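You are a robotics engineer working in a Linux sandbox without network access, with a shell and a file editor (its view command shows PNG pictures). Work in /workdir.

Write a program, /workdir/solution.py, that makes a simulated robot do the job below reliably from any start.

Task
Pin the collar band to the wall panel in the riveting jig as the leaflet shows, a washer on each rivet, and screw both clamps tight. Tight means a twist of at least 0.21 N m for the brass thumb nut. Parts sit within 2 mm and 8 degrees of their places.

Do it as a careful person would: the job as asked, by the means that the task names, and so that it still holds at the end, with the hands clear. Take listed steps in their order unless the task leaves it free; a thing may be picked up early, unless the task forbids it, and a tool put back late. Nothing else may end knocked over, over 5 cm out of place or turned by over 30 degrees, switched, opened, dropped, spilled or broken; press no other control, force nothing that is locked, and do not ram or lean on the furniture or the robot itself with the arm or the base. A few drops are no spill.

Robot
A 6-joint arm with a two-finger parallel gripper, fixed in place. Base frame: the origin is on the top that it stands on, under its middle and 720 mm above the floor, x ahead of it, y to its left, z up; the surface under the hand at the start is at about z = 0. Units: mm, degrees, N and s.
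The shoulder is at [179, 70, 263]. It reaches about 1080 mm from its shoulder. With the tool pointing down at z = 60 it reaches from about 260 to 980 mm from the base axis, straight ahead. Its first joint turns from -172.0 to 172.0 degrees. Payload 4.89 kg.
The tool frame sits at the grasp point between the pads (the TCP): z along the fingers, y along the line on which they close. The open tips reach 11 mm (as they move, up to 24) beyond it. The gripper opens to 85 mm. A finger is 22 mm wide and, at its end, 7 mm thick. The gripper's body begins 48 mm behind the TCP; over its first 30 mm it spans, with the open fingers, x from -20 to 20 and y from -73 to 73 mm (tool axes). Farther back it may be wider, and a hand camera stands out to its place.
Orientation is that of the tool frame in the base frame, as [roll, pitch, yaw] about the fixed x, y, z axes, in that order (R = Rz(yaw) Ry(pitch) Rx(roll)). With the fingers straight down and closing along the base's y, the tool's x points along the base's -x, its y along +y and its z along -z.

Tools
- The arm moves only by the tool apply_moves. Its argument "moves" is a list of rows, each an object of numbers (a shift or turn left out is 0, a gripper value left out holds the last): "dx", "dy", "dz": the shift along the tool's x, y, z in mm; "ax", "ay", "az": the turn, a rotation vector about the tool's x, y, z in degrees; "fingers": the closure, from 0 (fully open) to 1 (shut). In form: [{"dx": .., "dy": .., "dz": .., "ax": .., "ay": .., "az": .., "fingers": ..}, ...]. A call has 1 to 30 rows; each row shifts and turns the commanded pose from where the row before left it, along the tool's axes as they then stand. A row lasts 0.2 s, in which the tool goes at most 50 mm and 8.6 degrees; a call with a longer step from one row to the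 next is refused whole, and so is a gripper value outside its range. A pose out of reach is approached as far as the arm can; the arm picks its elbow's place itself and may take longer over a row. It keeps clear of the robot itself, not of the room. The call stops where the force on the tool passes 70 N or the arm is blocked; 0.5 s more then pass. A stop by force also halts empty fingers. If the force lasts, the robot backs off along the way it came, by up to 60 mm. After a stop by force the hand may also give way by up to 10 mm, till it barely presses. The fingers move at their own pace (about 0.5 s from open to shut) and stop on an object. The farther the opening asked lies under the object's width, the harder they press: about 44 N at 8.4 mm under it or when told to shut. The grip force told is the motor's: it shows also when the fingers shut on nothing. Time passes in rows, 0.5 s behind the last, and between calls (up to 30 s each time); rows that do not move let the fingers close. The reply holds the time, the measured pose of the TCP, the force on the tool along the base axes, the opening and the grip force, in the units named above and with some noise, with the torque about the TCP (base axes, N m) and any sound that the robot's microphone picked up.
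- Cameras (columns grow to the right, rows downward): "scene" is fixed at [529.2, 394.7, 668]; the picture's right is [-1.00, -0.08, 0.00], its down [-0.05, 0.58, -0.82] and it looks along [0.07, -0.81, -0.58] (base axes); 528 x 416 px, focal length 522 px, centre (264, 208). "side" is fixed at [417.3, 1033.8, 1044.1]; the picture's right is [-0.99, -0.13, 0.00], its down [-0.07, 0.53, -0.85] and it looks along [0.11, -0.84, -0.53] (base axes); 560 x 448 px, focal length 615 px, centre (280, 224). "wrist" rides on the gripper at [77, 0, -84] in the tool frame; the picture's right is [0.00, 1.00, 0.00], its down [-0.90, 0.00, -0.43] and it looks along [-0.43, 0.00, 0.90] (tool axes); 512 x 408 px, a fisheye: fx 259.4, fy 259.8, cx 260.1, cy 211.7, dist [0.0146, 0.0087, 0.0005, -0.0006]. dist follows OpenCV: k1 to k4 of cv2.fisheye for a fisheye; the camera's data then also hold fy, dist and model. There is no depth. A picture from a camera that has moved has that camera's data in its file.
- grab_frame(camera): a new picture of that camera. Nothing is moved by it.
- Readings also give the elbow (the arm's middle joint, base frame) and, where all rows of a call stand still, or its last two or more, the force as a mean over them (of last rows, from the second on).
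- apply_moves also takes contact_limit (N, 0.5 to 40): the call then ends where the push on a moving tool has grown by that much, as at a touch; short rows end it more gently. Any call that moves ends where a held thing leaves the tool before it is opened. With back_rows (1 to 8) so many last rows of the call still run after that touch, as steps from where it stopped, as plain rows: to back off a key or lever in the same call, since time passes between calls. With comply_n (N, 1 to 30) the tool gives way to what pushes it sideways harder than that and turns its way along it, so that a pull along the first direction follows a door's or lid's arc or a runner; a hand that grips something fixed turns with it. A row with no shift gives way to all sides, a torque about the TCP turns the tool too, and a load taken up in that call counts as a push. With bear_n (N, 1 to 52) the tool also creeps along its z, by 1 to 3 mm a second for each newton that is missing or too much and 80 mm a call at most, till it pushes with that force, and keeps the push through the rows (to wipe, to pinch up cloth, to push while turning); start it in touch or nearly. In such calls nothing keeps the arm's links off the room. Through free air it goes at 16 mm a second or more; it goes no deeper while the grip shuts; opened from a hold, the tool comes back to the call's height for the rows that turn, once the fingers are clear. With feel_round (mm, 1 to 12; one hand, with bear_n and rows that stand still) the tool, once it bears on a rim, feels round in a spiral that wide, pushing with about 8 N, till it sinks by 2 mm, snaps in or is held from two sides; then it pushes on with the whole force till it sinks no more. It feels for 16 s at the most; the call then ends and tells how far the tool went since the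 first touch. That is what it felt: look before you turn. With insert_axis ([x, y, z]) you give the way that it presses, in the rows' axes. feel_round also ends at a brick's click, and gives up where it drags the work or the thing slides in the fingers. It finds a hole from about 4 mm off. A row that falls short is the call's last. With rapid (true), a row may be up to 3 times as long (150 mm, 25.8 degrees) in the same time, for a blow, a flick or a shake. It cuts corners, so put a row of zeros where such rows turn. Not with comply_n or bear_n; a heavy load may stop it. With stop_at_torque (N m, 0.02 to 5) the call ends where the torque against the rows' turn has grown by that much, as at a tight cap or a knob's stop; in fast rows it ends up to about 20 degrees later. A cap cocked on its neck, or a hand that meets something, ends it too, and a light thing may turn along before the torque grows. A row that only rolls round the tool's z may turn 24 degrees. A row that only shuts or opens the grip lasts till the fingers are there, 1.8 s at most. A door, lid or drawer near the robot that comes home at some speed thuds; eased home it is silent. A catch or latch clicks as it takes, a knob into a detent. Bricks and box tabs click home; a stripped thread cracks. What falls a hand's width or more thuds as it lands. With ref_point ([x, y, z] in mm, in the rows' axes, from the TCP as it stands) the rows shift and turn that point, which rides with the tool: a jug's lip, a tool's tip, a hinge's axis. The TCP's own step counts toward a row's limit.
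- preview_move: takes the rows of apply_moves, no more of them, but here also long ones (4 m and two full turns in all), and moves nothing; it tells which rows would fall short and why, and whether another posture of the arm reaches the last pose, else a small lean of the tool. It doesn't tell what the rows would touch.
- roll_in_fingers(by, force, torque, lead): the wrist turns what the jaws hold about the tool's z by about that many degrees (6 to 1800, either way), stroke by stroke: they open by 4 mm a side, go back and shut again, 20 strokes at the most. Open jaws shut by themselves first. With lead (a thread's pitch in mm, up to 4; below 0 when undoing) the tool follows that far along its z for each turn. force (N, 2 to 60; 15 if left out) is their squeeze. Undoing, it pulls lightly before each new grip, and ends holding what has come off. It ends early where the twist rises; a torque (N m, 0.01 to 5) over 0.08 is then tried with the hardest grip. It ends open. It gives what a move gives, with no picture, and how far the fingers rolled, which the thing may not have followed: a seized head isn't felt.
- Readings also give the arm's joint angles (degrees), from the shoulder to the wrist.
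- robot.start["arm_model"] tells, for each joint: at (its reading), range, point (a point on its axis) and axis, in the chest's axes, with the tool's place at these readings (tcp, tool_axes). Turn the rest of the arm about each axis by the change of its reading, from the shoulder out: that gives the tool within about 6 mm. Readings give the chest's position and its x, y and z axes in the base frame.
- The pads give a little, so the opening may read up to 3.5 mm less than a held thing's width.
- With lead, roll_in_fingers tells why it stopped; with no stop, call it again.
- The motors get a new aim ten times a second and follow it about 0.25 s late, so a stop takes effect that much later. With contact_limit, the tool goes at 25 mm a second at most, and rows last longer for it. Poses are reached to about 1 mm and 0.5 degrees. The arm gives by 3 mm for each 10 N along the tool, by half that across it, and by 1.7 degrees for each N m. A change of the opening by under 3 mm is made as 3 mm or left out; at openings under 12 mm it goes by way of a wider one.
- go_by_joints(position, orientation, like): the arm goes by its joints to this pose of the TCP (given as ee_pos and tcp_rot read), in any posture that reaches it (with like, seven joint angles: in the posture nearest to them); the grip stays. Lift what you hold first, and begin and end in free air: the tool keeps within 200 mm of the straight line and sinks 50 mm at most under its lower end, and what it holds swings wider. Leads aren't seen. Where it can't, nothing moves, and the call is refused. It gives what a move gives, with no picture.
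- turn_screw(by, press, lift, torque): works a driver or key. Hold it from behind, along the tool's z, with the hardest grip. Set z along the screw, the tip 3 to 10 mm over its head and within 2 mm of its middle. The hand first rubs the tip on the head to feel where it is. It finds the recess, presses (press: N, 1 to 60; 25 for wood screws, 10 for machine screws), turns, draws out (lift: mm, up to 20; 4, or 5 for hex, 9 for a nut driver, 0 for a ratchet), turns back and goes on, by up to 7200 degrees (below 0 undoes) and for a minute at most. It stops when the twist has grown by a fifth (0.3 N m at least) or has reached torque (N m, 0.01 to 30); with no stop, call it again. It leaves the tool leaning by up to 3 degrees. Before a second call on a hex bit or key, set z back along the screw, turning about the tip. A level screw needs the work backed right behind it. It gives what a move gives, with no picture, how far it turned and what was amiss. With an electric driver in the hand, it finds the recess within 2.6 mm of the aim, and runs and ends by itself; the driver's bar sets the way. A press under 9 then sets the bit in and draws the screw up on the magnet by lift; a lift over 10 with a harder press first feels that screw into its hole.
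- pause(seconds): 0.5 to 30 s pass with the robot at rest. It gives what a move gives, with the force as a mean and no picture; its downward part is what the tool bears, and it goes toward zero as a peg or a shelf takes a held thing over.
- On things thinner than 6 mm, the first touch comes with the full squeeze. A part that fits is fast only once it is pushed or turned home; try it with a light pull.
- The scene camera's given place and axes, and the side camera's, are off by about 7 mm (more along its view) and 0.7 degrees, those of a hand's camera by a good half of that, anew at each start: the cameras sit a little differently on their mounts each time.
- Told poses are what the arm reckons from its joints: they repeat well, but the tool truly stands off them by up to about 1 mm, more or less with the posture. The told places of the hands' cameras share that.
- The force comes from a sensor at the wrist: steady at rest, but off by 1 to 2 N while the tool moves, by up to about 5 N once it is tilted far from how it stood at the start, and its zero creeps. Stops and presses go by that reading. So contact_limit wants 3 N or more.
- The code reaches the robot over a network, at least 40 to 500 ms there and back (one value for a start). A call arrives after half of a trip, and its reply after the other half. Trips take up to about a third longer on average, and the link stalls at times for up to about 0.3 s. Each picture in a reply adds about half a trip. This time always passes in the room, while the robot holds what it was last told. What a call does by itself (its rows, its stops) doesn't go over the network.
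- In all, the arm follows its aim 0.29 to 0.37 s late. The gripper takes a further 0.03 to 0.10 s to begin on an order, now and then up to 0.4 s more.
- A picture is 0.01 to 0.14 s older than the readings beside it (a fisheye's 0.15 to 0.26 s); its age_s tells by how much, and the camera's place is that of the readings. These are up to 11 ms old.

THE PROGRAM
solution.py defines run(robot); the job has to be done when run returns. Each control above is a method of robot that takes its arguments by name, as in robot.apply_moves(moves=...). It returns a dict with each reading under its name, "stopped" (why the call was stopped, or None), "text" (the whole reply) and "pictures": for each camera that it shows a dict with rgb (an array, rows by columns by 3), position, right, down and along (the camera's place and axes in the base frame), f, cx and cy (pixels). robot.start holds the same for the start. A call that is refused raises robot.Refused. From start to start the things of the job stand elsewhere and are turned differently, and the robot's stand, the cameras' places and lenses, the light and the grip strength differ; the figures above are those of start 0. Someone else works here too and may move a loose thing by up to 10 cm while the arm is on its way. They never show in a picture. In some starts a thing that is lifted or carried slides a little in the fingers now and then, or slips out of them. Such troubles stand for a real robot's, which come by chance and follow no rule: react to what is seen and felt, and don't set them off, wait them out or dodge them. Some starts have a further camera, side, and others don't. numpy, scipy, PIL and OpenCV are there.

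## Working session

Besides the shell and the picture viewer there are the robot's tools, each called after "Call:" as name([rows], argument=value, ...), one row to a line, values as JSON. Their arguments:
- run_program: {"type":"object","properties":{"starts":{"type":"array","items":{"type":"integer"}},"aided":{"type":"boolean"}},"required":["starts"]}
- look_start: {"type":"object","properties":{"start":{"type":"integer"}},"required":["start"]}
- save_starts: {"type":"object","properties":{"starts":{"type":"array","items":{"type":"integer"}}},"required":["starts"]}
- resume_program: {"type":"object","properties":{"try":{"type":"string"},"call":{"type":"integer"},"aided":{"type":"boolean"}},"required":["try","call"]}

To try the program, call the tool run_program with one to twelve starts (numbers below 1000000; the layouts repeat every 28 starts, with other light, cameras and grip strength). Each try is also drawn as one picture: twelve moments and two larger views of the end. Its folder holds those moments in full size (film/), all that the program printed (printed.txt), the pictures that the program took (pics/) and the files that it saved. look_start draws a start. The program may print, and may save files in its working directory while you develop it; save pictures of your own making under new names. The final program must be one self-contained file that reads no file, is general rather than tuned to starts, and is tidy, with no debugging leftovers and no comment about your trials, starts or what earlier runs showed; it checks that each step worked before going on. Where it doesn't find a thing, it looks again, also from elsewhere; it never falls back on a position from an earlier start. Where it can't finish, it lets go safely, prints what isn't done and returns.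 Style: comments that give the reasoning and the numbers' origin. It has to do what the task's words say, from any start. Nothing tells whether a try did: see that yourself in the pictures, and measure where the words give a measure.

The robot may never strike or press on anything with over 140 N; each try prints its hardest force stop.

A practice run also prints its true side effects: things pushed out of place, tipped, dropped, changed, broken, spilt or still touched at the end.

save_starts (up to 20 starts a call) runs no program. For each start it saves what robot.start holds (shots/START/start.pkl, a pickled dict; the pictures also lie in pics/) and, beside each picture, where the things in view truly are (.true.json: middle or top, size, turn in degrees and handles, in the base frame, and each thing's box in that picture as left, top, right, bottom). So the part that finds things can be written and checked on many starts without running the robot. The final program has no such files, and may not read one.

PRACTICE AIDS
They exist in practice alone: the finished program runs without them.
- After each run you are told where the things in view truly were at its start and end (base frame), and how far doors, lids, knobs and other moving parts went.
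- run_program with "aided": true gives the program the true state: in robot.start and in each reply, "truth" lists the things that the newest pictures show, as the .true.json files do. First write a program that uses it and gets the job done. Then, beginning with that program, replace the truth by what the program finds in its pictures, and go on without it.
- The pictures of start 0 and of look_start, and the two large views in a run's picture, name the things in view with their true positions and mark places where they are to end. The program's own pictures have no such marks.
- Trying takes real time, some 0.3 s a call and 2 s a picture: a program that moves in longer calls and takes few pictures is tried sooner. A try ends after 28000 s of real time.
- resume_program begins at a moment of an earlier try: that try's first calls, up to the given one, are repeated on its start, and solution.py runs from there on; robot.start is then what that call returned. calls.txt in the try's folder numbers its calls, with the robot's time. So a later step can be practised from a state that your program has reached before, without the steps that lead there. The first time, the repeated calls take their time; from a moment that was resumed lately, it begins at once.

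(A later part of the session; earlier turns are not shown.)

View /workdir/v/a.png

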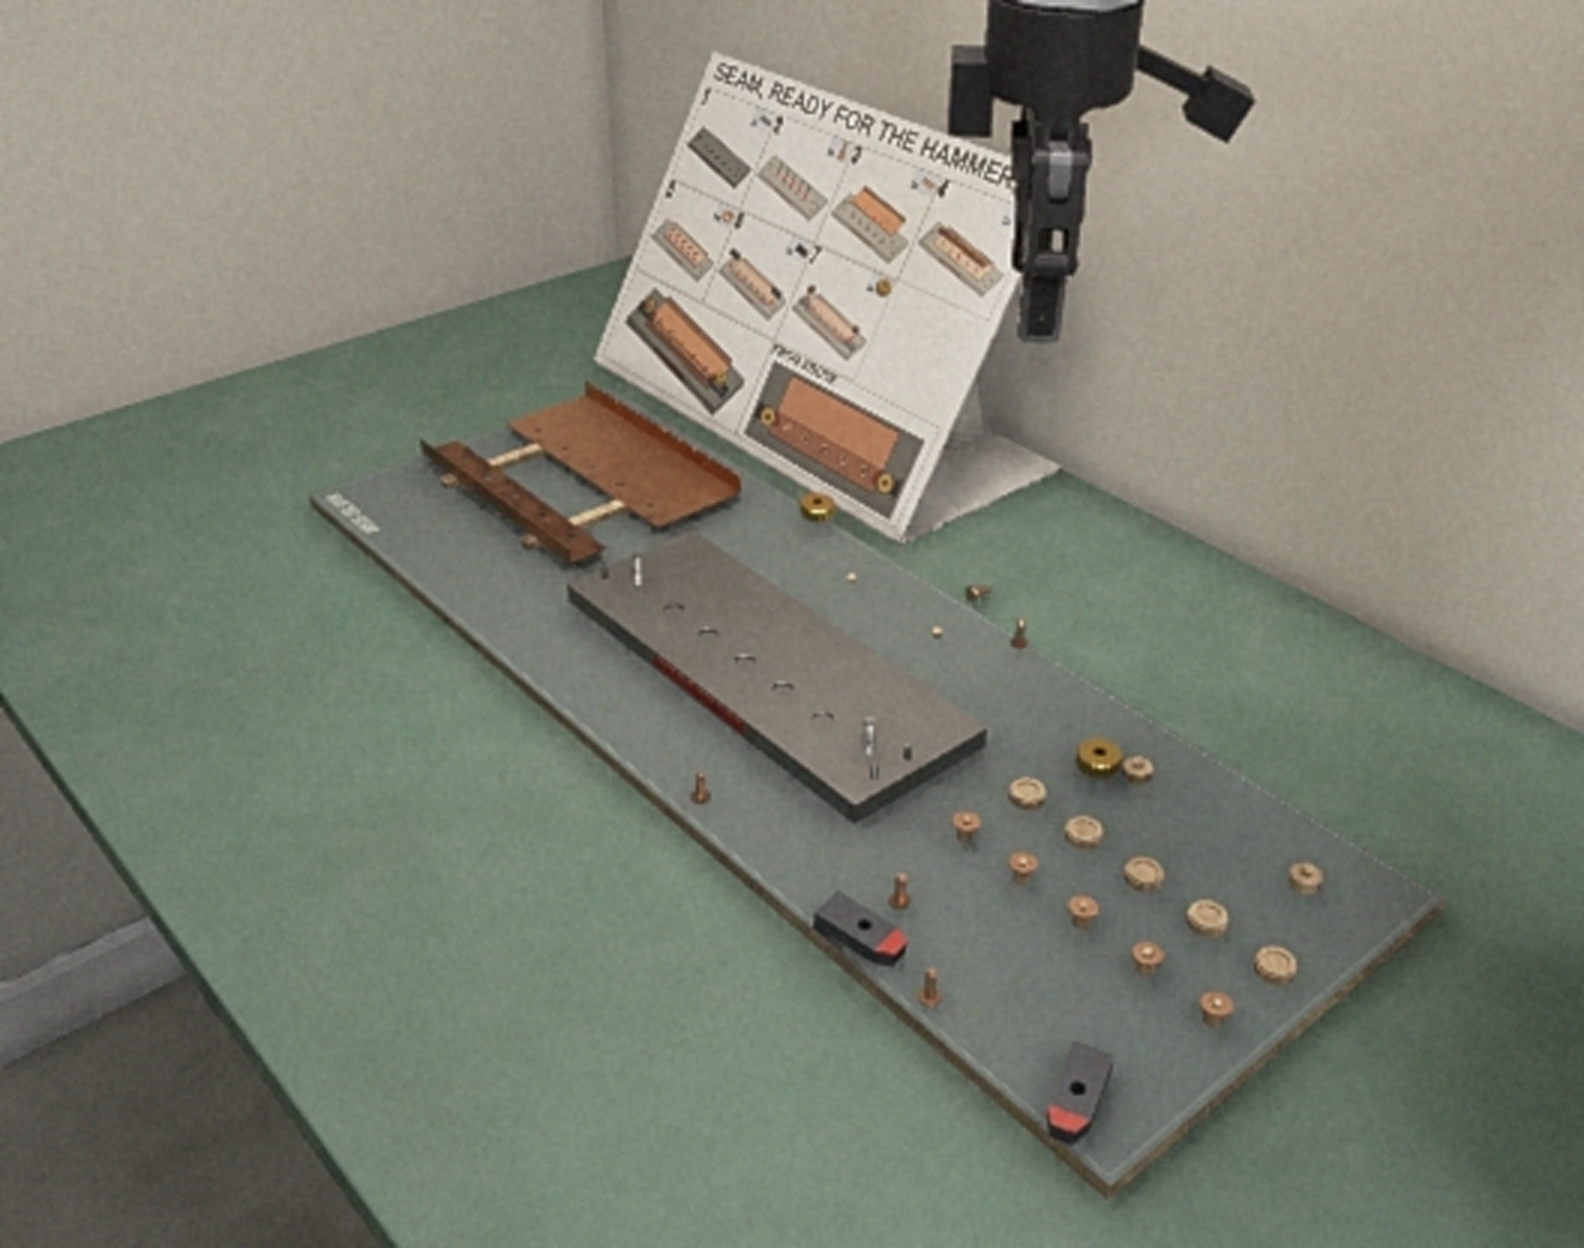

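View /workdir/v/b.png

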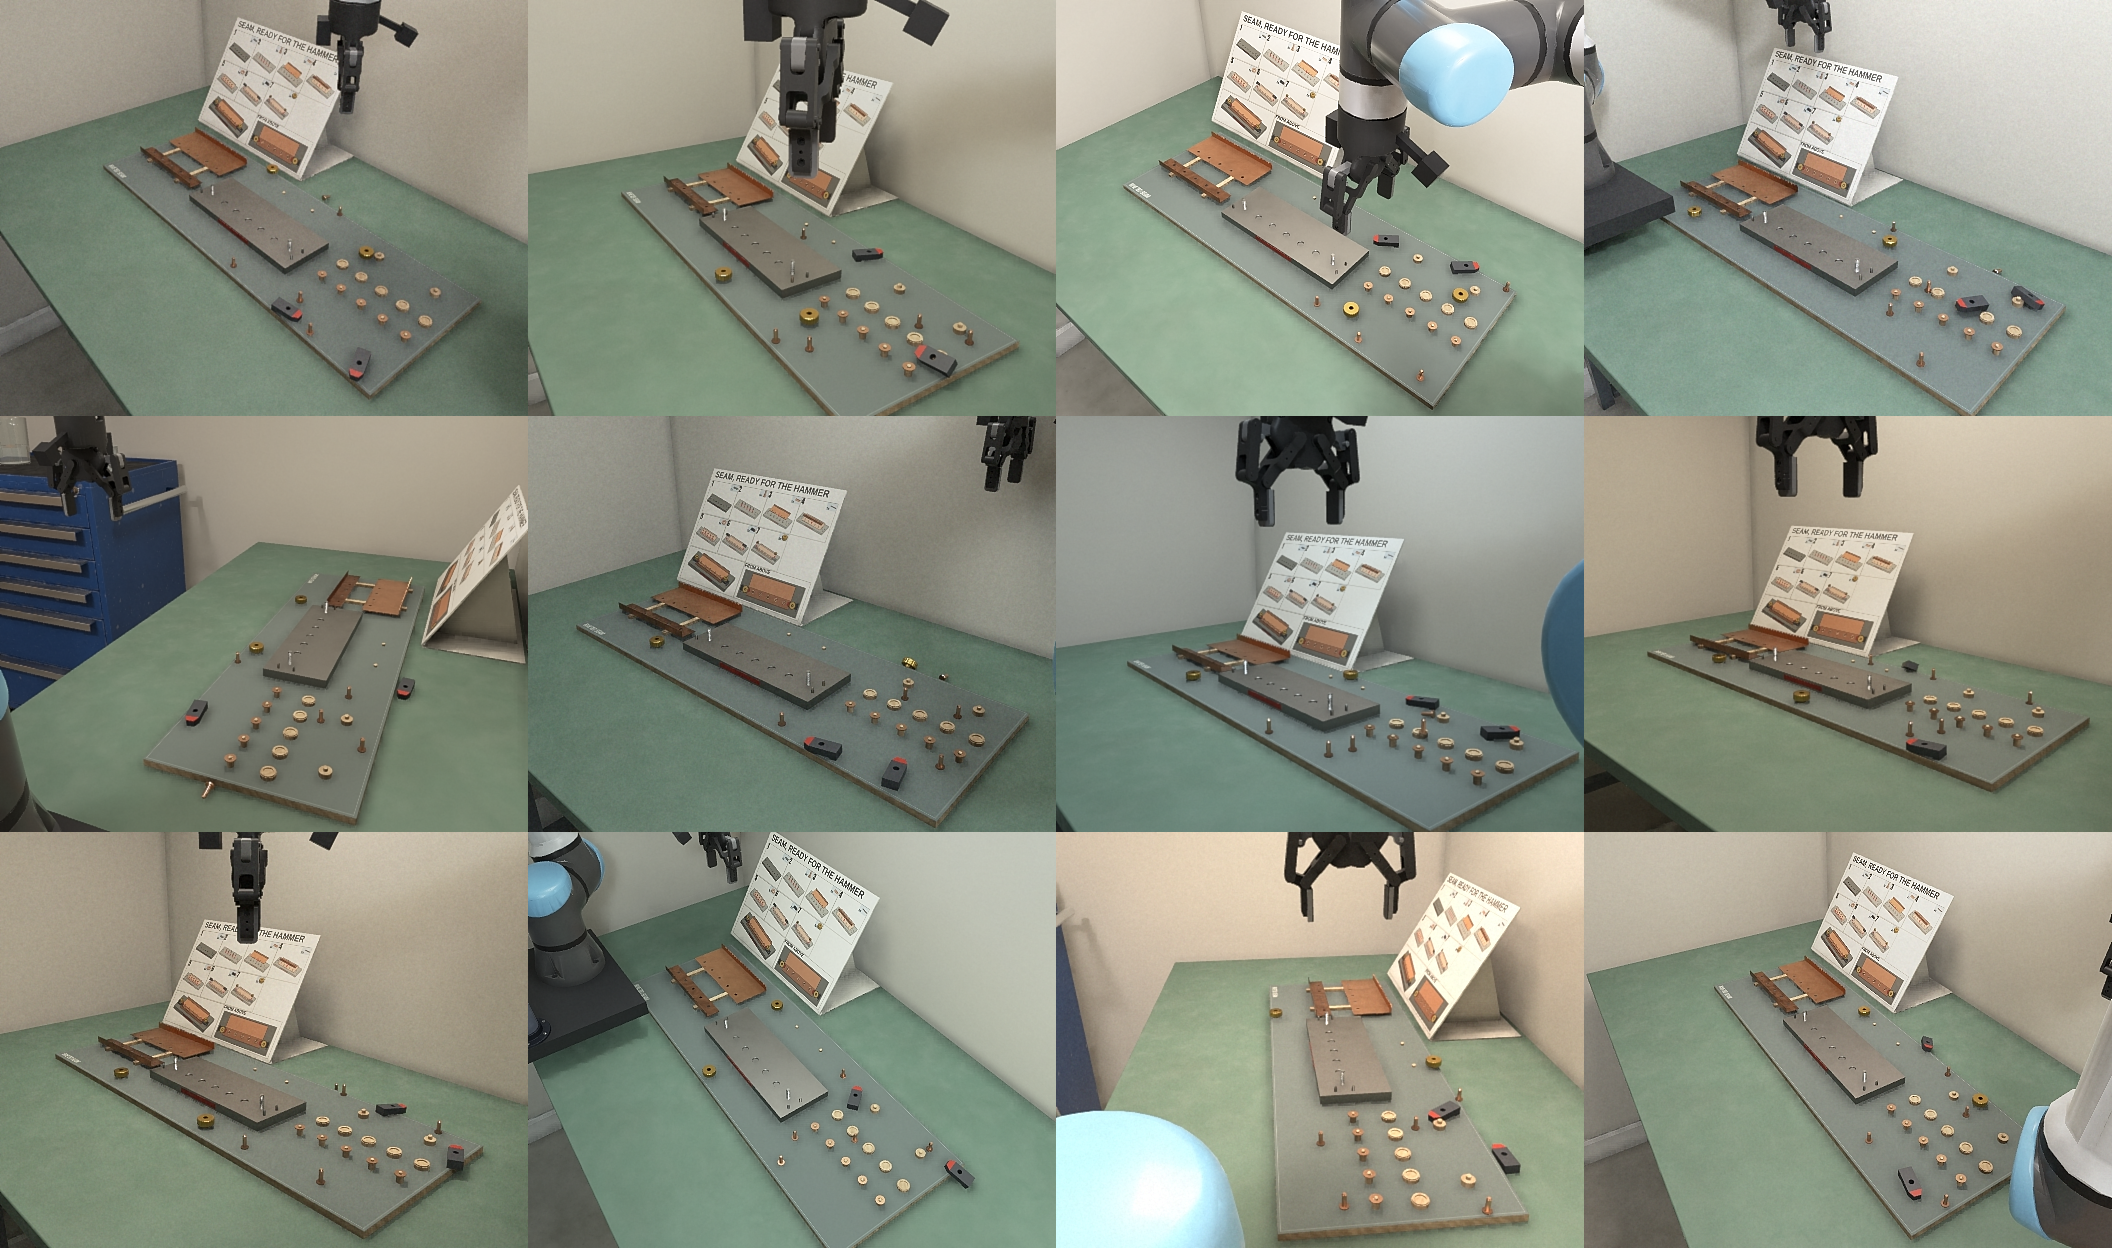

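```bash
cd /workdir; python3 - <<'E'
import cv2,numpy as np,json,pickle
ims=[cv2.resize(cv2.imread(f'shots/{i}/pics/000_scene.png'),(528,416)) for i in range(12,28)]
cv2.imwrite('v/b.png',np.vstack([np.hstack(ims[i*4:i*4+4]) for i in range(4)]))
for i in range(28):
    s=pickle.load(open(f'shots/{i}/start.pkl','rb'))
    th={}
    for c in s['pictures']:
        for t in json.load(open(f'shots/{i}/pics/000_{c}.true.json'))['things']:
            th[(t['name'],tuple(t['centre']))]=t
    th=list(th.values())
    p=[t for t in th if 'panel' in t['name']][0]
    a=np.radians(p['yaw']);R=np.array([[np.cos(a),np.sin(a)],[-np.sin(a),np.cos(a)]])
    print(i,'ee',s['ee_pos'],s['tcp_rot'],'panel',p['centre'],p['yaw'],list(s['pictures']),'sh',s['arm_model']['point'][1],s['chest position'])
    out=[]
    for t in sorted(th,key=lambda t:t['name']):
        q=R@(np.array(t['centre'][:2])-p['centre'][:2])
        if 'washer' in t['name'] or 'panel' in t['name'] or 'collar' in t['name']:
            if i>1: continue
        out.append(f"{t['name'].split()[-1][:3]}({q[0]:.0f},{q[1]:.0f},{t['centre'][2]-p['centre'][2]+28:.0f},t{t['tilt']})")
    print('    ',' '.join(out))
E
```

```text
0 ee [454.7, -410.3, 327.4] [180.0, 0.0, -179.8] panel [754.0, -743.0, 28.0] 135.0 ['scene', 'wrist', 'side'] sh [179.2, 69.5, 0.0] [-0.0, -0.1, 263.1]
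     nut(513,7,20,t0) nut(168,72,20,t0) was(504,-103,25,t0) was(549,-103,25,t0) was(596,-103,25,t0) was(641,-103,25,t0) was(688,-103,25,t0) riv(518,-171,23,t0) riv(317,105,5,t100) riv(373,-204,23,t0) riv(389,69,23,t0) riv(580,-208,23,t0) ban(1,-107,27,t0) cla(525,-206,18,t3) cla(676,-198,18,t3) pan(0,0,28,t0)
1 ee [440.0, -31.5, 358.3] [-179.9, 0.2, -179.9] panel [754.0, -743.0, 28.0] 135.0 ['scene', 'wrist', 'side'] sh [119.1, 124.7, 0.0] [-0.0, -0.0, 263.0]
     nut(525,-144,20,t0) nut(349,-196,20,t0) was(504,-103,25,t0) was(549,-103,25,t0) was(596,-103,25,t0) was(641,-103,25,t0) was(688,-103,25,t0) riv(539,-209,23,t0) riv(684,14,23,t0) riv(296,-3,23,t0) riv(579,-180,23,t0) riv(619,-18,23,t0) ban(1,-107,27,t0) cla(421,52,18,t3) cla(693,-62,22,t31) pan(0,0,28,t0)
2 ee [494.8, -68.8, 333.2] [180.0, -0.1, 179.8] panel [1058.0, -293.0, 28.0] -180.0 ['scene', 'wrist', 'side'] sh [122.0, 123.3, 0.0] [-0.0, 0.0, 263.1]
     nut(512,-166,20,t0) nut(644,-10,20,t0) riv(557,-203,23,t0) riv(244,101,5,t100) riv(453,-191,23,t0) riv(676,-195,23,t0) riv(700,66,23,t0) cla(457,21,18,t3) cla(616,61,18,t3)
3 ee [547.2, -164.4, 318.3] [179.9, -0.1, -179.8] panel [393.0, -142.0, 28.0] -90.0 ['scene', 'wrist', 'side'] sh [136.7, 114.7, 0.0] [-0.0, 0.2, 263.2]
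     nut(22,-173,20,t0) nut(394,18,20,t0) riv(521,-141,23,t0) riv(365,67,23,t0) riv(531,-50,23,t0) riv(585,95,5,t100) riv(620,-196,23,t0) cla(668,38,21,t21) cla(609,-44,23,t11)
4 ee [563.3, 242.2, 292.7] [180.0, -0.1, 179.9] panel [1058.0, -193.0, 28.0] 180.0 ['scene', 'wrist', 'side'] sh [31.7, 135.1, 0.0] [0.2, 0.1, 263.0]
     nut(369,-194,20,t0) nut(103,-188,20,t0) riv(590,57,23,t0) riv(463,9,23,t0) riv(544,-16,23,t0) riv(420,-211,23,t0) riv(735,-115,5,t100) cla(392,93,6,t3) cla(603,-201,18,t3)
5 ee [490.7, -358.7, 332.3] [-180.0, 0.0, -180.0] panel [1058.0, -143.0, 28.0] 180.0 ['scene', 'wrist', 'side'] sh [171.1, 81.8, 0.0] [0.1, 0.1, 263.0]
     nut(497,86,12,t51) nut(89,-168,20,t0) riv(638,-8,23,t0) riv(560,102,5,t100) riv(674,-132,23,t0) riv(550,-17,23,t0) riv(446,-200,23,t0) cla(532,-210,18,t3) cla(638,-187,18,t3)
6 ee [504.6, 63.6, 323.8] [180.0, 0.0, 180.0] panel [1058.0, -193.0, 28.0] 180.0 ['scene', 'wrist', 'side'] sh [82.1, 136.2, 0.0] [-0.0, -0.2, 262.9]
     nut(282,57,20,t0) nut(96,-175,20,t0) riv(558,-52,31,t0) riv(403,-208,23,t0) riv(525,-155,23,t0) riv(506,18,17,t100) riv(518,-191,23,t0) cla(467,48,18,t3) cla(623,38,18,t3)
7 ee [473.9, 232.4, 353.6] [180.0, 0.0, -179.9] panel [1058.0, -143.0, 28.0] 180.0 ['scene', 'wrist', 'side'] sh [29.1, 134.5, 0.0] [-0.0, -0.0, 262.9]
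     nut(61,-161,20,t0) nut(349,-195,20,t0) riv(562,-180,23,t0) riv(288,47,23,t0) riv(434,58,23,t0) riv(588,-140,23,t0) riv(623,64,23,t0) cla(611,-211,18,t3) cla(360,81,16,t32)
8 ee [541.5, -164.4, 351.9] [180.0, 0.0, -180.0] panel [754.0, -743.0, 28.0] 135.0 ['scene', 'wrist', 'side'] sh [137.5, 114.2, 0.0] [0.0, -0.1, 262.9]
     nut(100,-185,20,t0) nut(380,-193,20,t0) riv(477,-194,23,t0) riv(649,64,23,t0) riv(423,85,11,t0) riv(617,-182,23,t0) riv(454,69,23,t0) cla(556,74,17,t8) cla(711,5,18,t3)
9 ee [415.9, -116.9, 286.9] [180.0, 0.0, -179.9] panel [393.0, -142.0, 28.0] -90.0 ['scene', 'wrist', 'side'] sh [147.1, 107.0, 0.0] [0.0, 0.1, 263.0]
     nut(262,-200,20,t0) nut(171,32,20,t0) riv(659,45,23,t0) riv(428,26,23,t0) riv(564,-56,23,t0) riv(496,-145,23,t0) riv(525,-196,23,t0) cla(490,7,18,t3) cla(725,50,14,t16)
10 ee [501.8, -172.7, 344.5] [-179.8, 0.0, -179.9] panel [1058.0, -293.0, 28.0] 180.0 ['scene', 'wrist', 'side'] sh [144.3, 109.3, 0.0] [-0.1, 0.0, 263.0]
     nut(84,-210,20,t0) nut(345,67,20,t0) riv(709,28,23,t0) riv(461,76,23,t0) riv(554,-157,23,t0) riv(683,-141,23,t0) riv(532,-14,23,t0) cla(505,36,18,t3) cla(606,92,6,t3)
11 ee [377.1, -287.7, 280.2] [180.0, 0.1, -180.0] panel [1058.0, -93.0, 28.0] 180.0 ['scene', 'wrist', 'side'] sh [180.1, 68.0, 0.0] [0.1, -0.0, 262.9]
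     nut(572,51,20,t0) nut(203,36,20,t0) riv(703,-148,23,t0) riv(581,9,23,t0) riv(710,74,23,t0) riv(477,57,23,t0) riv(539,-176,23,t0) cla(377,85,14,t17) cla(650,-172,18,t3)
12 ee [358.5, -467.0, 302.4] [180.0, 0.3, -179.9] panel [393.0, -142.0, 28.0] -90.0 ['scene', 'wrist', 'side'] sh [190.9, 43.6, 0.0] [-0.1, -0.0, 263.1]
     nut(348,-194,20,t0) nut(632,86,13,t57) riv(512,8,23,t0) riv(687,-176,23,t0) riv(460,9,23,t0) riv(623,39,23,t0) riv(713,34,23,t0) cla(312,70,18,t3) cla(577,-160,18,t3)
13 ee [411.4, -253.3, 281.6] [-180.0, 0.0, 180.0] panel [753.0, -743.0, 28.0] 135.0 ['scene', 'wrist', 'side'] sh [171.3, 81.5, 0.0] [0.1, 0.1, 262.9]
     nut(436,43,20,t0) nut(224,-200,20,t0) riv(629,32,23,t0) riv(443,-208,23,t0) riv(510,-169,23,t0) riv(689,62,23,t0) riv(717,59,23,t0) cla(545,-19,22,t18) cla(676,-33,21,t23)
14 ee [448.1, -99.0, 333.5] [180.0, 0.0, -179.8] panel [683.0, -813.0, 28.0] 135.0 ['scene', 'wrist', 'side'] sh [137.0, 114.5, 0.0] [0.0, -0.0, 263.0]
     nut(144,-192,20,t0) nut(414,40,20,t0) riv(686,-170,23,t0) riv(619,-30,17,t100) riv(572,-152,23,t0) riv(682,87,11,t0) riv(511,-203,23,t0) cla(471,75,18,t3) cla(543,51,18,t3)
15 ee [459.9, -152.8, 308.2] [179.9, -0.1, -180.0] panel [1058.0, -193.0, 28.0] 180.0 ['scene', 'wrist', 'side'] sh [147.2, 107.0, 0.0] [0.0, -0.1, 263.1]
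     nut(366,88,12,t46) nut(104,-183,20,t0) riv(232,-200,23,t0) riv(749,-71,5,t100) riv(324,7,23,t0) riv(644,-163,23,t0) riv(484,9,23,t0) cla(373,-197,18,t3) cla(569,70,18,t3)
16 ee [-8.6, -505.6, 309.4] [180.0, 0.0, 180.0] panel [393.0, -142.0, 28.0] -90.0 ['scene', 'wrist', 'side'] sh [187.0, -53.9, 0.0] [-0.1, 0.0, 263.0]
     nut(37,-159,20,t0) nut(437,34,20,t0) riv(251,-197,23,t0) riv(627,-189,23,t0) riv(725,-127,11,t0) riv(490,12,23,t0) riv(589,37,23,t0) cla(535,70,18,t5) cla(678,4,18,t3)
17 ee [561.1, -104.6, 264.4] [180.0, 0.0, -180.0] panel [1058.0, -193.0, 28.0] 180.0 ['scene', 'wrist', 'side'] sh [122.6, 123.0, 0.0] [0.1, 0.0, 262.9]
     nut(165,-185,20,t0) nut(203,32,20,t0) riv(515,5,23,t0) riv(336,103,5,t100) riv(425,37,23,t0) riv(618,-151,23,t0) riv(520,-181,23,t0) cla(493,92,6,t3) cla(609,-195,18,t3)
18 ee [571.3, -132.0, 282.8] [-180.0, 0.0, -180.0] panel [754.0, -743.0, 28.0] 135.0 ['scene', 'wrist', 'side'] sh [127.3, 120.5, 0.0] [-0.0, -0.0, 263.0]
     nut(260,76,20,t0) nut(467,-188,20,t0) riv(519,88,11,t0) riv(569,65,23,t0) riv(361,-188,23,t0) riv(608,-139,23,t0) riv(644,40,23,t0) cla(571,13,18,t3) cla(694,57,18,t3)
19 ee [517.3, 120.1, 338.7] [-180.0, 0.0, -180.0] panel [1058.0, -293.0, 28.0] -180.0 ['scene', 'wrist', 'side'] sh [64.2, 137.9, 0.0] [0.1, 0.1, 263.1]
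     nut(209,64,20,t0) nut(189,12,20,t0) riv(654,-206,23,t0) riv(333,-170,23,t0) riv(641,27,23,t0) riv(515,-150,23,t0) riv(533,-70,23,t0) cla(481,33,18,t3) cla(498,-195,18,t3)
20 ee [85.2, -517.6, 320.8] [180.0, 0.0, -180.0] panel [393.0, -142.0, 28.0] -90.0 ['scene', 'wrist', 'side'] sh [194.9, -29.2, 0.0] [-0.1, -0.1, 262.9]
     nut(530,-175,20,t0) nut(510,8,20,t0) riv(165,25,23,t0) riv(460,99,5,t100) riv(470,30,23,t0) riv(538,54,23,t0) riv(483,-184,23,t0) cla(282,61,18,t3) cla(401,67,17,t5)
21 ee [375.7, -220.1, 292.3] [180.0, 0.0, -180.0] panel [1058.0, -293.0, 28.0] 180.0 ['scene', 'wrist', 'side'] sh [173.4, 78.6, 0.0] [-0.1, 0.1, 262.8]
     nut(36,-187,20,t0) nut(278,87,13,t63) riv(517,-187,23,t0) riv(505,-20,23,t0) riv(594,51,23,t0) riv(672,-158,23,t0) riv(617,-199,23,t0) cla(695,41,18,t3) cla(466,91,6,t3)
22 ee [411.7, -387.2, 298.9] [-179.9, 0.0, -179.9] panel [393.0, -142.0, 28.0] -90.0 ['scene', 'wrist', 'side'] sh [182.5, 63.5, 0.0] [0.0, -0.1, 262.9]
     nut(102,-190,20,t0) nut(476,69,20,t0) riv(471,-207,23,t0) riv(298,-169,23,t0) riv(742,-184,5,t100) riv(665,-174,23,t0) riv(403,-197,23,t0) cla(623,27,22,t12) cla(705,47,18,t3)
23 ee [573.2, -175.5, 288.7] [-180.0, 0.0, 180.0] panel [1058.0, -293.0, 28.0] 180.0 ['scene', 'wrist', 'side'] sh [135.5, 115.5, 0.0] [-0.0, -0.2, 263.0]
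     nut(169,13,20,t0) nut(522,-202,20,t0) riv(664,-207,23,t0) riv(612,-60,17,t100) riv(690,65,23,t0) riv(639,56,23,t0) riv(675,-148,23,t0) cla(495,68,18,t4) cla(421,62,18,t3)
24 ee [362.9, -490.6, 283.3] [179.8, 0.1, 179.8] panel [393.0, -142.0, 28.0] -90.0 ['scene', 'wrist', 'side'] sh [191.1, 43.1, 0.0] [0.0, 0.3, 263.0]
     nut(112,-198,20,t0) nut(312,46,20,t0) riv(295,-197,23,t0) riv(655,-61,23,t0) riv(461,11,23,t0) riv(418,20,23,t0) riv(561,-186,23,t0) cla(591,5,18,t3) cla(499,12,18,t3)
25 ee [308.7, -332.7, 318.6] [180.0, 0.0, -179.9] panel [754.0, -743.0, 28.0] 135.0 ['scene', 'wrist', 'side'] sh [191.3, 42.6, 0.0] [0.1, 0.2, 262.9]
     nut(212,8,20,t0) nut(144,18,20,t0) riv(421,-176,23,t0) riv(682,60,23,t0) riv(406,16,23,t0) riv(405,49,23,t0) riv(402,87,11,t0) cla(516,49,18,t3) cla(625,16,21,t18)
26 ee [450.4, -188.5, 299.1] [-179.9, 0.0, -179.9] panel [754.0, -743.0, 28.0] 135.0 ['scene', 'wrist', 'side'] sh [155.5, 99.7, 0.0] [-0.1, -0.0, 263.1]
     nut(596,35,20,t0) nut(226,60,20,t0) riv(281,1,23,t0) riv(684,-182,23,t0) riv(385,64,23,t0) riv(726,-84,11,t0) riv(602,84,11,t0) cla(352,-185,18,t3) cla(540,-151,18,t3)
27 ee [449.7, -56.2, 274.8] [-180.0, 0.0, -180.0] panel [754.0, -743.0, 28.0] 135.0 ['scene', 'wrist', 'side'] sh [125.1, 121.7, 0.0] [0.0, 0.1, 263.0]
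     nut(259,89,10,t29) nut(139,18,20,t0) riv(690,-139,23,t0) riv(280,-182,23,t0) riv(371,-198,23,t0) riv(523,35,23,t0) riv(689,64,23,t0) cla(637,-213,18,t4) cla(573,-6,18,t3)
```

View /workdir/v/b.png

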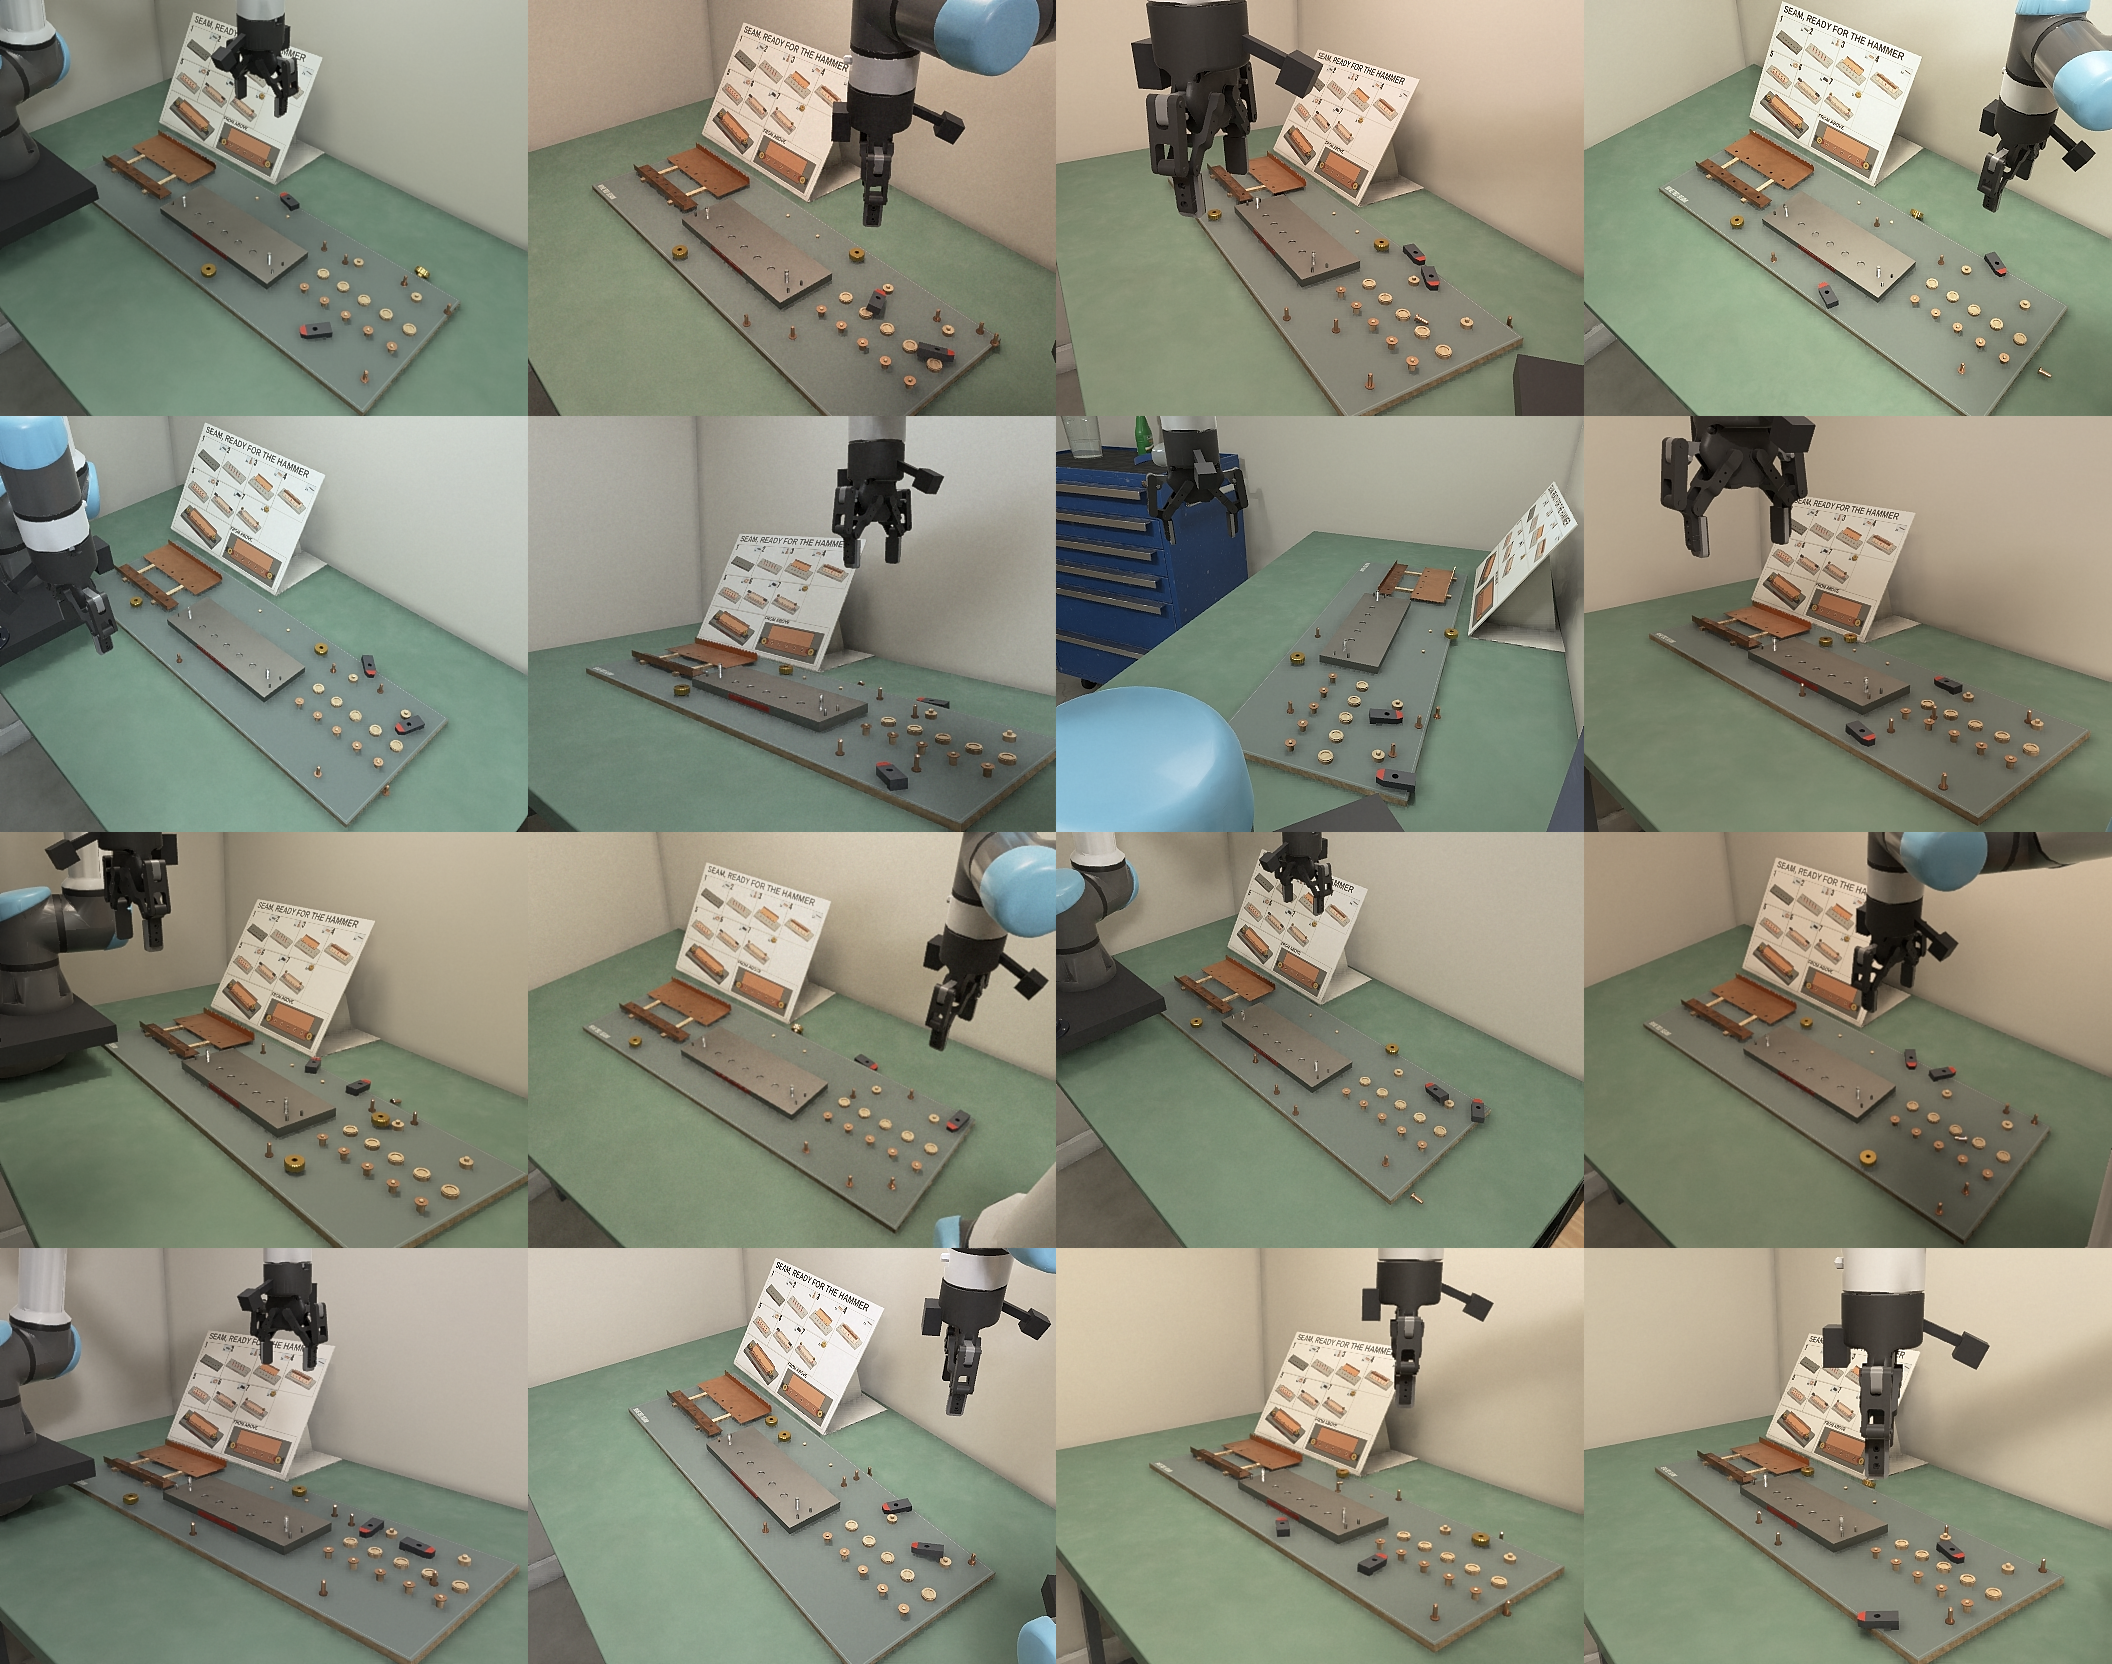

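```bash
cd /workdir; cat > solution.py <<'E'
import numpy as np, cv2, pickle
from scipy.spatial.transform import Rotation as Rot
def Rof(r): return Rot.from_euler('xyz', r['tcp_rot'], degrees=True).as_matrix()
class A:
    def __init__(s, robot):
        s.robot=robot; s.r=robot.start
    def go(s,p,R,fingers=None,**kw):
        p0=np.array(s.r['ee_pos']);R0=Rof(s.r)
        rv=Rot.from_matrix(R0.T@R).as_rotvec()
        n=int(max(1,np.ceil(np.linalg.norm(p-p0)/45),np.ceil(np.degrees(np.linalg.norm(rv))/8)))
        rows=[];Rc=R0
        for i in range(n):
            d=Rc.T@(p-p0)/n; a=np.degrees(rv/n)
            row=dict(dx=d[0],dy=d[1],dz=d[2],ax=a[0],ay=a[1],az=a[2])
            if fingers is not None: row['fingers']=fingers
            rows.append({k:float(v) for k,v in row.items()}); Rc=Rc@Rot.from_rotvec(rv/n).as_matrix()
        for i in range(0,n,30):
            s.r=s.robot.apply_moves(moves=rows[i:i+30],**kw)
        print('go',np.round(p,1),'->',s.r['ee_pos'],s.r['tcp_rot'],s.r['stopped'],list(s.r['pictures']), s.r['joint angles'])
        return s.r
def run(robot):
    a=A(robot)
    print(robot.start.keys(), [m for m in dir(robot) if not m.startswith('_')])
    p=[t for t in robot.start['truth'] if 'panel' in t['name']][0]
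    an=np.radians(p['yaw']);B=Rot.from_euler('z',an).as_matrix();o=np.array(p['centre'][:2]+[0])
    W=lambda u,v,z:o+B@np.array([u,v,z])
    def down(deg,pitch=0):
        return B@Rot.from_euler('z',deg,degrees=True).as_matrix()@np.diag([1.,-1,-1])@Rot.from_euler('y',pitch,degrees=True).as_matrix()
    k=0
    def shot(name):
        r=robot.grab_frame(camera='wrist')
        pickle.dump(r['pictures']['wrist'],open(f'{name}.pkl','wb'))
    a.go(W(300,-100,250),down(-90))
    print(a.r['text'])
    for i,(u,v,z,pit) in enumerate([(80,20,200,0),(80,70,170,0),(80,75,110,0),(20,90,190,-15),(140,90,190,-15),(20,75,140,-15),(140,75,140,-15),(30,50,70,-15),(130,50,70,-15)]):
        if i in (2,1): continue
        a.go(W(u,v-20,z),down(-90,pit))
        shot(f'leaf{i}')
    a.go(W(130,-100,200),down(-90))
    for i,(u,v,z) in enumerate([(0,-50,120),(0,-50,60),(290,-90,150),(180,-90,70),(290,-90,70),(410,-90,70),(600,-90,120),(500,-130,60)]):
        a.go(W(u,v,z),down(-90))
        shot(f'top{i}')
E
```

```text
(no output)
```

Call:
look_start(start=3)

```text
time: 0.0
ee_pos: [547.2, -164.4, 318.3]
tcp_rot: [179.9, -0.1, -179.8]
contact_force: [0.0, 0.0, 0.0]
torque: [0.0, 0.0, 0.0]
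finger_gap: 85.1
grasp_force: 0.1
joint angles: [-33.8, 3.5, 0.0, 105.3, 108.8, 90.0, -34.0]
elbow: [85.9, -8.9, 687.0]
chest position: [-0.0, 0.2, 263.2]
chest axes: [[1.0, 0.0004, 0.0], [-0.0004, 1.0, 0.0], [0.0, 0.0, 1.0]]
pictures: runs/003_start3/pics/000_scene.png, runs/003_start3/pics/000_wrist.png, runs/003_start3/pics/000_side.png
```

```bash
cd /workdir; cat > tmp.py <<'E'
import pickle,numpy as np
s=pickle.load(open('shots/0/start.pkl','rb'));c=s['pictures']['scene']
a=np.radians(135);R=np.array([[np.cos(a),np.sin(a)],[-np.sin(a),np.cos(a)]])
def P(x,y,z):
    x=x/3;y=y/3
    d=c['along']+c['right']*(x-c['cx'])/c['f']+c['down']*(y-c['cy'])/c['f']
    p=c['position']+d*(z-c['position'][2])/d[2]
    return np.round(R@(p[:2]-[754,-743]))
for n,x,y,z in [('leafBL',596,358,0),('leafBR',904,538,0),('foot',1060,467,0),('board',310,498,12),('board',1110,1178,12),('board',1442,900,12),('jig',569,587,26),('jig',857,806,26),('jig',986,732,26),('jig',695,533,26),('hole',674,607,26),('hole',823,717,26),('stud',638,585,26),('stud',869,753,26),('washer',966,822,25),('washer',1216,1004,25)]:
    print(n,P(x,y,z))
E
python3 tmp.py
```

```text
leafBL [-219.  107.]
leafBR [212. 109.]
foot [215. 290.]
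board [-133. -233.]
board [ 710. -229.]
board [713.  61.]
jig [ 131. -155.]
jig [ 444. -154.]
jig [446. -43.]
jig [131. -39.]
hole [ 201. -111.]
hole [ 366. -113.]
stud [ 161. -115.]
stud [ 412. -115.]
washer [ 497. -113.]
washer [ 682. -113.]
```

View /workdir/runs/003_start3/pics/000_scene.png

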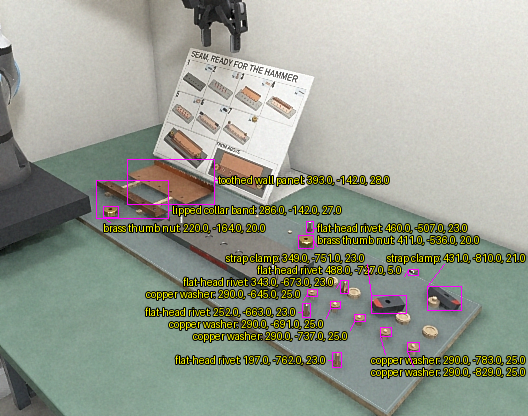

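```bash
cd /workdir; cat >> tmp.py <<'E'
x,y=716/3,53/3
d=c['along']+c['right']*(x-c['cx'])/c['f']+c['down']*(y-c['cy'])/c['f']
for t in np.arange(1300,1600,25):
    p=c['position']+d*t; print(np.round(R@(p[:2]-[754,-743])),round(p[2]))
E
python3 tmp.py | tail -12
python3 - <<'E'
s=open('/workdir/solution.py').read()
i=s.index("    for i,(u,v,z,pit)");j=s.index("    a.go(W(130,-100,200)")
s=s[:i]+"""    a.go(W(100,-20,250),down(-90,-35))
    for i,(u,v,z,pit) in enumerate([(0,60,170,-35),(-150,135,205,-35),(-50,135,205,-35),(50,135,205,-35),(150,135,205,-35),(50,110,130,-35),(-50,110,130,-35),(-150,110,130,-35),(-110,75,70,-35),(110,75,70,-35)]):
        a.go(W(u,v,z),down(-90,pit))
        shot(f'leaf{i}')
"""+s[j:]
open('/workdir/solution.py','w').write(s)
E
```

```text
[-96. 169.] 303
[-116.  185.] 296
[-137.  200.] 289
[-157.  216.] 282
[-177.  232.] 275
[-198.  247.] 268
[-218.  263.] 261
[-239.  279.] 254
[-259.  294.] 247
[-279.  310.] 240
[-300.  326.] 233
[-320.  341.] 226
```

```bash
cd /workdir; sed -i 's/,135,205,/,180,200,/g; s/,110,130,/,135,120,/g; s/,75,70,/,90,65,/g' solution.py; grep -n "enumerate" solution.py
```

```text
36:    for i,(u,v,z,pit) in enumerate([(0,60,170,-35),(-150,180,200,-35),(-50,180,200,-35),(50,180,200,-35),(150,180,200,-35),(50,135,120,-35),(-50,135,120,-35),(-150,135,120,-35),(-110,90,65,-35),(110,90,65,-35)]):
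40:    for i,(u,v,z) in enumerate([(0,-50,120),(0,-50,60),(290,-90,150),(180,-90,70),(290,-90,70),(410,-90,70),(600,-90,120),(500,-130,60)]):
```

Call:
run_program(starts=[9], aided=true)

```text
start 9: the program ran to its end; ended at 51 s after 39 calls; force stops 0; side effects: none; picture: runs/004_start9/film.png
truly, at the start (base frame, mm): toothed wall panel middle [393.0, -142.0, 28.0], turned -90.0 degrees; lipped collar band middle [286.0, -142.0, 27.0], turned -90.0 degrees; flat-head rivet middle [438.0, -801.0, 23.0], turned -28.0 degrees; copper washer middle [290.0, -645.0, 25.0], turned -90.0 degrees; flat-head rivet middle [419.0, -570.0, 23.0], turned 149.0 degrees; copper washer middle [290.0, -691.0, 25.0], turned -90.0 degrees; flat-head rivet middle [337.0, -706.0, 23.0], turned -174.0 degrees; copper washer middle [290.0, -737.0, 25.0], turned -90.0 degrees; flat-head rivet middle [248.0, -638.0, 23.0], turned 48.0 degrees; copper washer middle [290.0, -783.0, 25.0], turned -90.0 degrees; flat-head rivet middle [197.0, -667.0, 23.0], turned 19.0 degrees; copper washer middle [290.0, -829.0, 25.0], turned -90.0 degrees; strap clamp middle [400.0, -632.0, 18.0], turned -142.0 degrees; strap clamp middle [443.0, -867.0, 14.0], turned -75.0 degrees; brass thumb nut middle [193.0, -404.0, 20.0], turned 120.0 degrees; brass thumb nut middle [425.0, -313.0, 20.0], turned -127.0 degrees
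truly, at the end (base frame, mm): toothed wall panel middle [393.0, -142.0, 28.0], turned -90.0 degrees; lipped collar band middle [286.0, -142.0, 27.0], turned -90.0 degrees; flat-head rivet middle [438.0, -801.0, 23.0], turned -28.0 degrees; copper washer middle [290.0, -645.0, 25.0], turned -90.0 degrees; flat-head rivet middle [419.0, -570.0, 23.0], turned 149.0 degrees; copper washer middle [290.0, -691.0, 25.0], turned -90.0 degrees; flat-head rivet middle [337.0, -706.0, 23.0], turned -174.0 degrees; copper washer middle [290.0, -737.0, 25.0], turned -90.0 degrees; flat-head rivet middle [248.0, -638.0, 23.0], turned 48.0 degrees; copper washer middle [290.0, -783.0, 25.0], turned -90.0 degrees; flat-head rivet middle [197.0, -667.0, 23.0], turned 19.0 degrees; copper washer middle [290.0, -829.0, 25.0], turned -90.0 degrees; strap clamp middle [400.0, -632.0, 18.0], turned -142.0 degrees; strap clamp middle [443.0, -867.0, 14.0], turned -75.0 degrees; brass thumb nut middle [193.0, -404.0, 20.0], turned 120.0 degrees; brass thumb nut middle [425.0, -313.0, 20.0], turned -127.0 degrees
, [0.0001, 1.0, 0.0], [0.0, 0.0, 1.0]]
go [ 373. -242.  250.] -> [373.7, -241.0, 250.0] [-179.5, 34.7, 179.9] None [] [-80.5, -21.9, 0.0, 146.2, 131.5, 55.9, -78.0]
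go [ 453. -142.  170.] -> [453.0, -141.5, 171.3] [179.8, 35.1, 180.0] None [] [-56.7, -0.4, 0.0, 155.0, 175.5, 61.2, -51.3]
go [573.   8. 200.] -> [571.9, 8.6, 200.4] [179.8, 35.1, 180.0] None [] [-19.9, 9.2, 0.0, 140.7, 183.3, 78.5, -16.5]
go [573. -92. 200.] -> [572.6, -92.7, 200.1] [179.8, 35.1, 179.9] None [] [-34.4, 9.4, 0.0, 139.1, 178.5, 70.9, -29.2]
go [ 573. -192.  200.] -> [574.0, -191.8, 200.1] [179.9, 35.0, 179.8] None [] [-45.6, 12.1, 0.0, 133.7, 171.8, 65.8, -39.8]
go [ 573. -292.  200.] -> [572.6, -292.1, 200.8] [-179.7, 35.0, -179.7] None [] [-54.4, 16.6, 0.0, 125.5, 164.4, 62.3, -49.0]
go [ 528. -192.  120.] -> [527.9, -191.4, 120.0] [-179.6, 35.1, -179.7] None [] [-50.7, 22.5, 0.0, 142.5, 189.1, 63.8, -45.2]
go [528. -92. 120.] -> [528.3, -92.7, 120.7] [179.6, 34.8, 179.7] None [] [-38.8, 21.8, 0.0, 147.9, 198.0, 68.8, -33.3]
go [528.   8. 120.] -> [527.6, 8.5, 119.5] [-180.0, 35.2, 179.9] None [] [-22.6, 23.7, 0.0, 149.7, 206.6, 77.2, -18.7]
go [483. -32.  65.] -> [483.0, -31.9, 65.5] [179.9, 35.1, -180.0] None [] [-34.4, 39.4, 0.0, 156.0, 225.5, 70.9, -29.3]
go [ 483. -252.   65.] -> [483.1, -252.7, 65.4] [-179.9, 35.0, -179.8] None [] [-62.3, 32.1, 0.0, 142.8, 192.8, 59.5, -57.5]
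go [ 293. -272.  200.] -> [294.0, -271.2, 199.7] [179.9, 0.2, 179.7] None [] [-71.3, -10.7, 0.0, 138.2, 127.5, 89.8, -71.0]
go [ 343. -142.  120.] -> [341.8, -142.0, 119.6] [-179.9, -0.5, -179.9] None [] [-51.4, -4.3, 0.0, 150.2, 145.7, 90.5, -51.5]
go [ 343. -142.   60.] -> [343.4, -142.3, 60.3] [179.8, 0.2, -179.9] None [] [-52.0, 11.1, 0.0, 153.4, 164.5, 89.7, -52.1]
go [ 303. -432.  150.] -> [302.4, -431.6, 150.8] [-180.0, 0.1, -179.9] None [] [-76.4, 14.2, 0.0, 121.8, 136.1, 89.9, -76.5]
go [ 303. -322.   70.] -> [303.5, -321.8, 70.0] [-179.7, 0.1, -179.9] None [] [-72.2, 16.6, 0.0, 139.6, 156.5, 90.0, -72.3]
go [ 303. -432.   70.] -> [303.1, -432.5, 69.7] [179.8, -0.3, -179.9] None [] [-76.2, 24.8, 0.0, 124.4, 148.9, 90.3, -76.3]
go [ 303. -552.   70.] -> [302.0, -551.7, 70.1] [180.0, 0.0, 179.6] None [] [-79.2, 34.1, 0.0, 106.5, 140.6, 90.0, -78.7]
go [ 303. -742.  120.] -> [303.5, -742.4, 120.5] [-179.9, 0.0, -179.9] None [] [-81.7, 49.0, 0.0, 68.3, 117.3, 90.0, -81.8]
go [ 263. -642.   60.] -> [263.3, -641.4, 61.0] [-179.5, 0.1, -180.0] None [] [-83.9, 41.6, 0.0, 93.8, 135.9, 89.9, -84.0]
```

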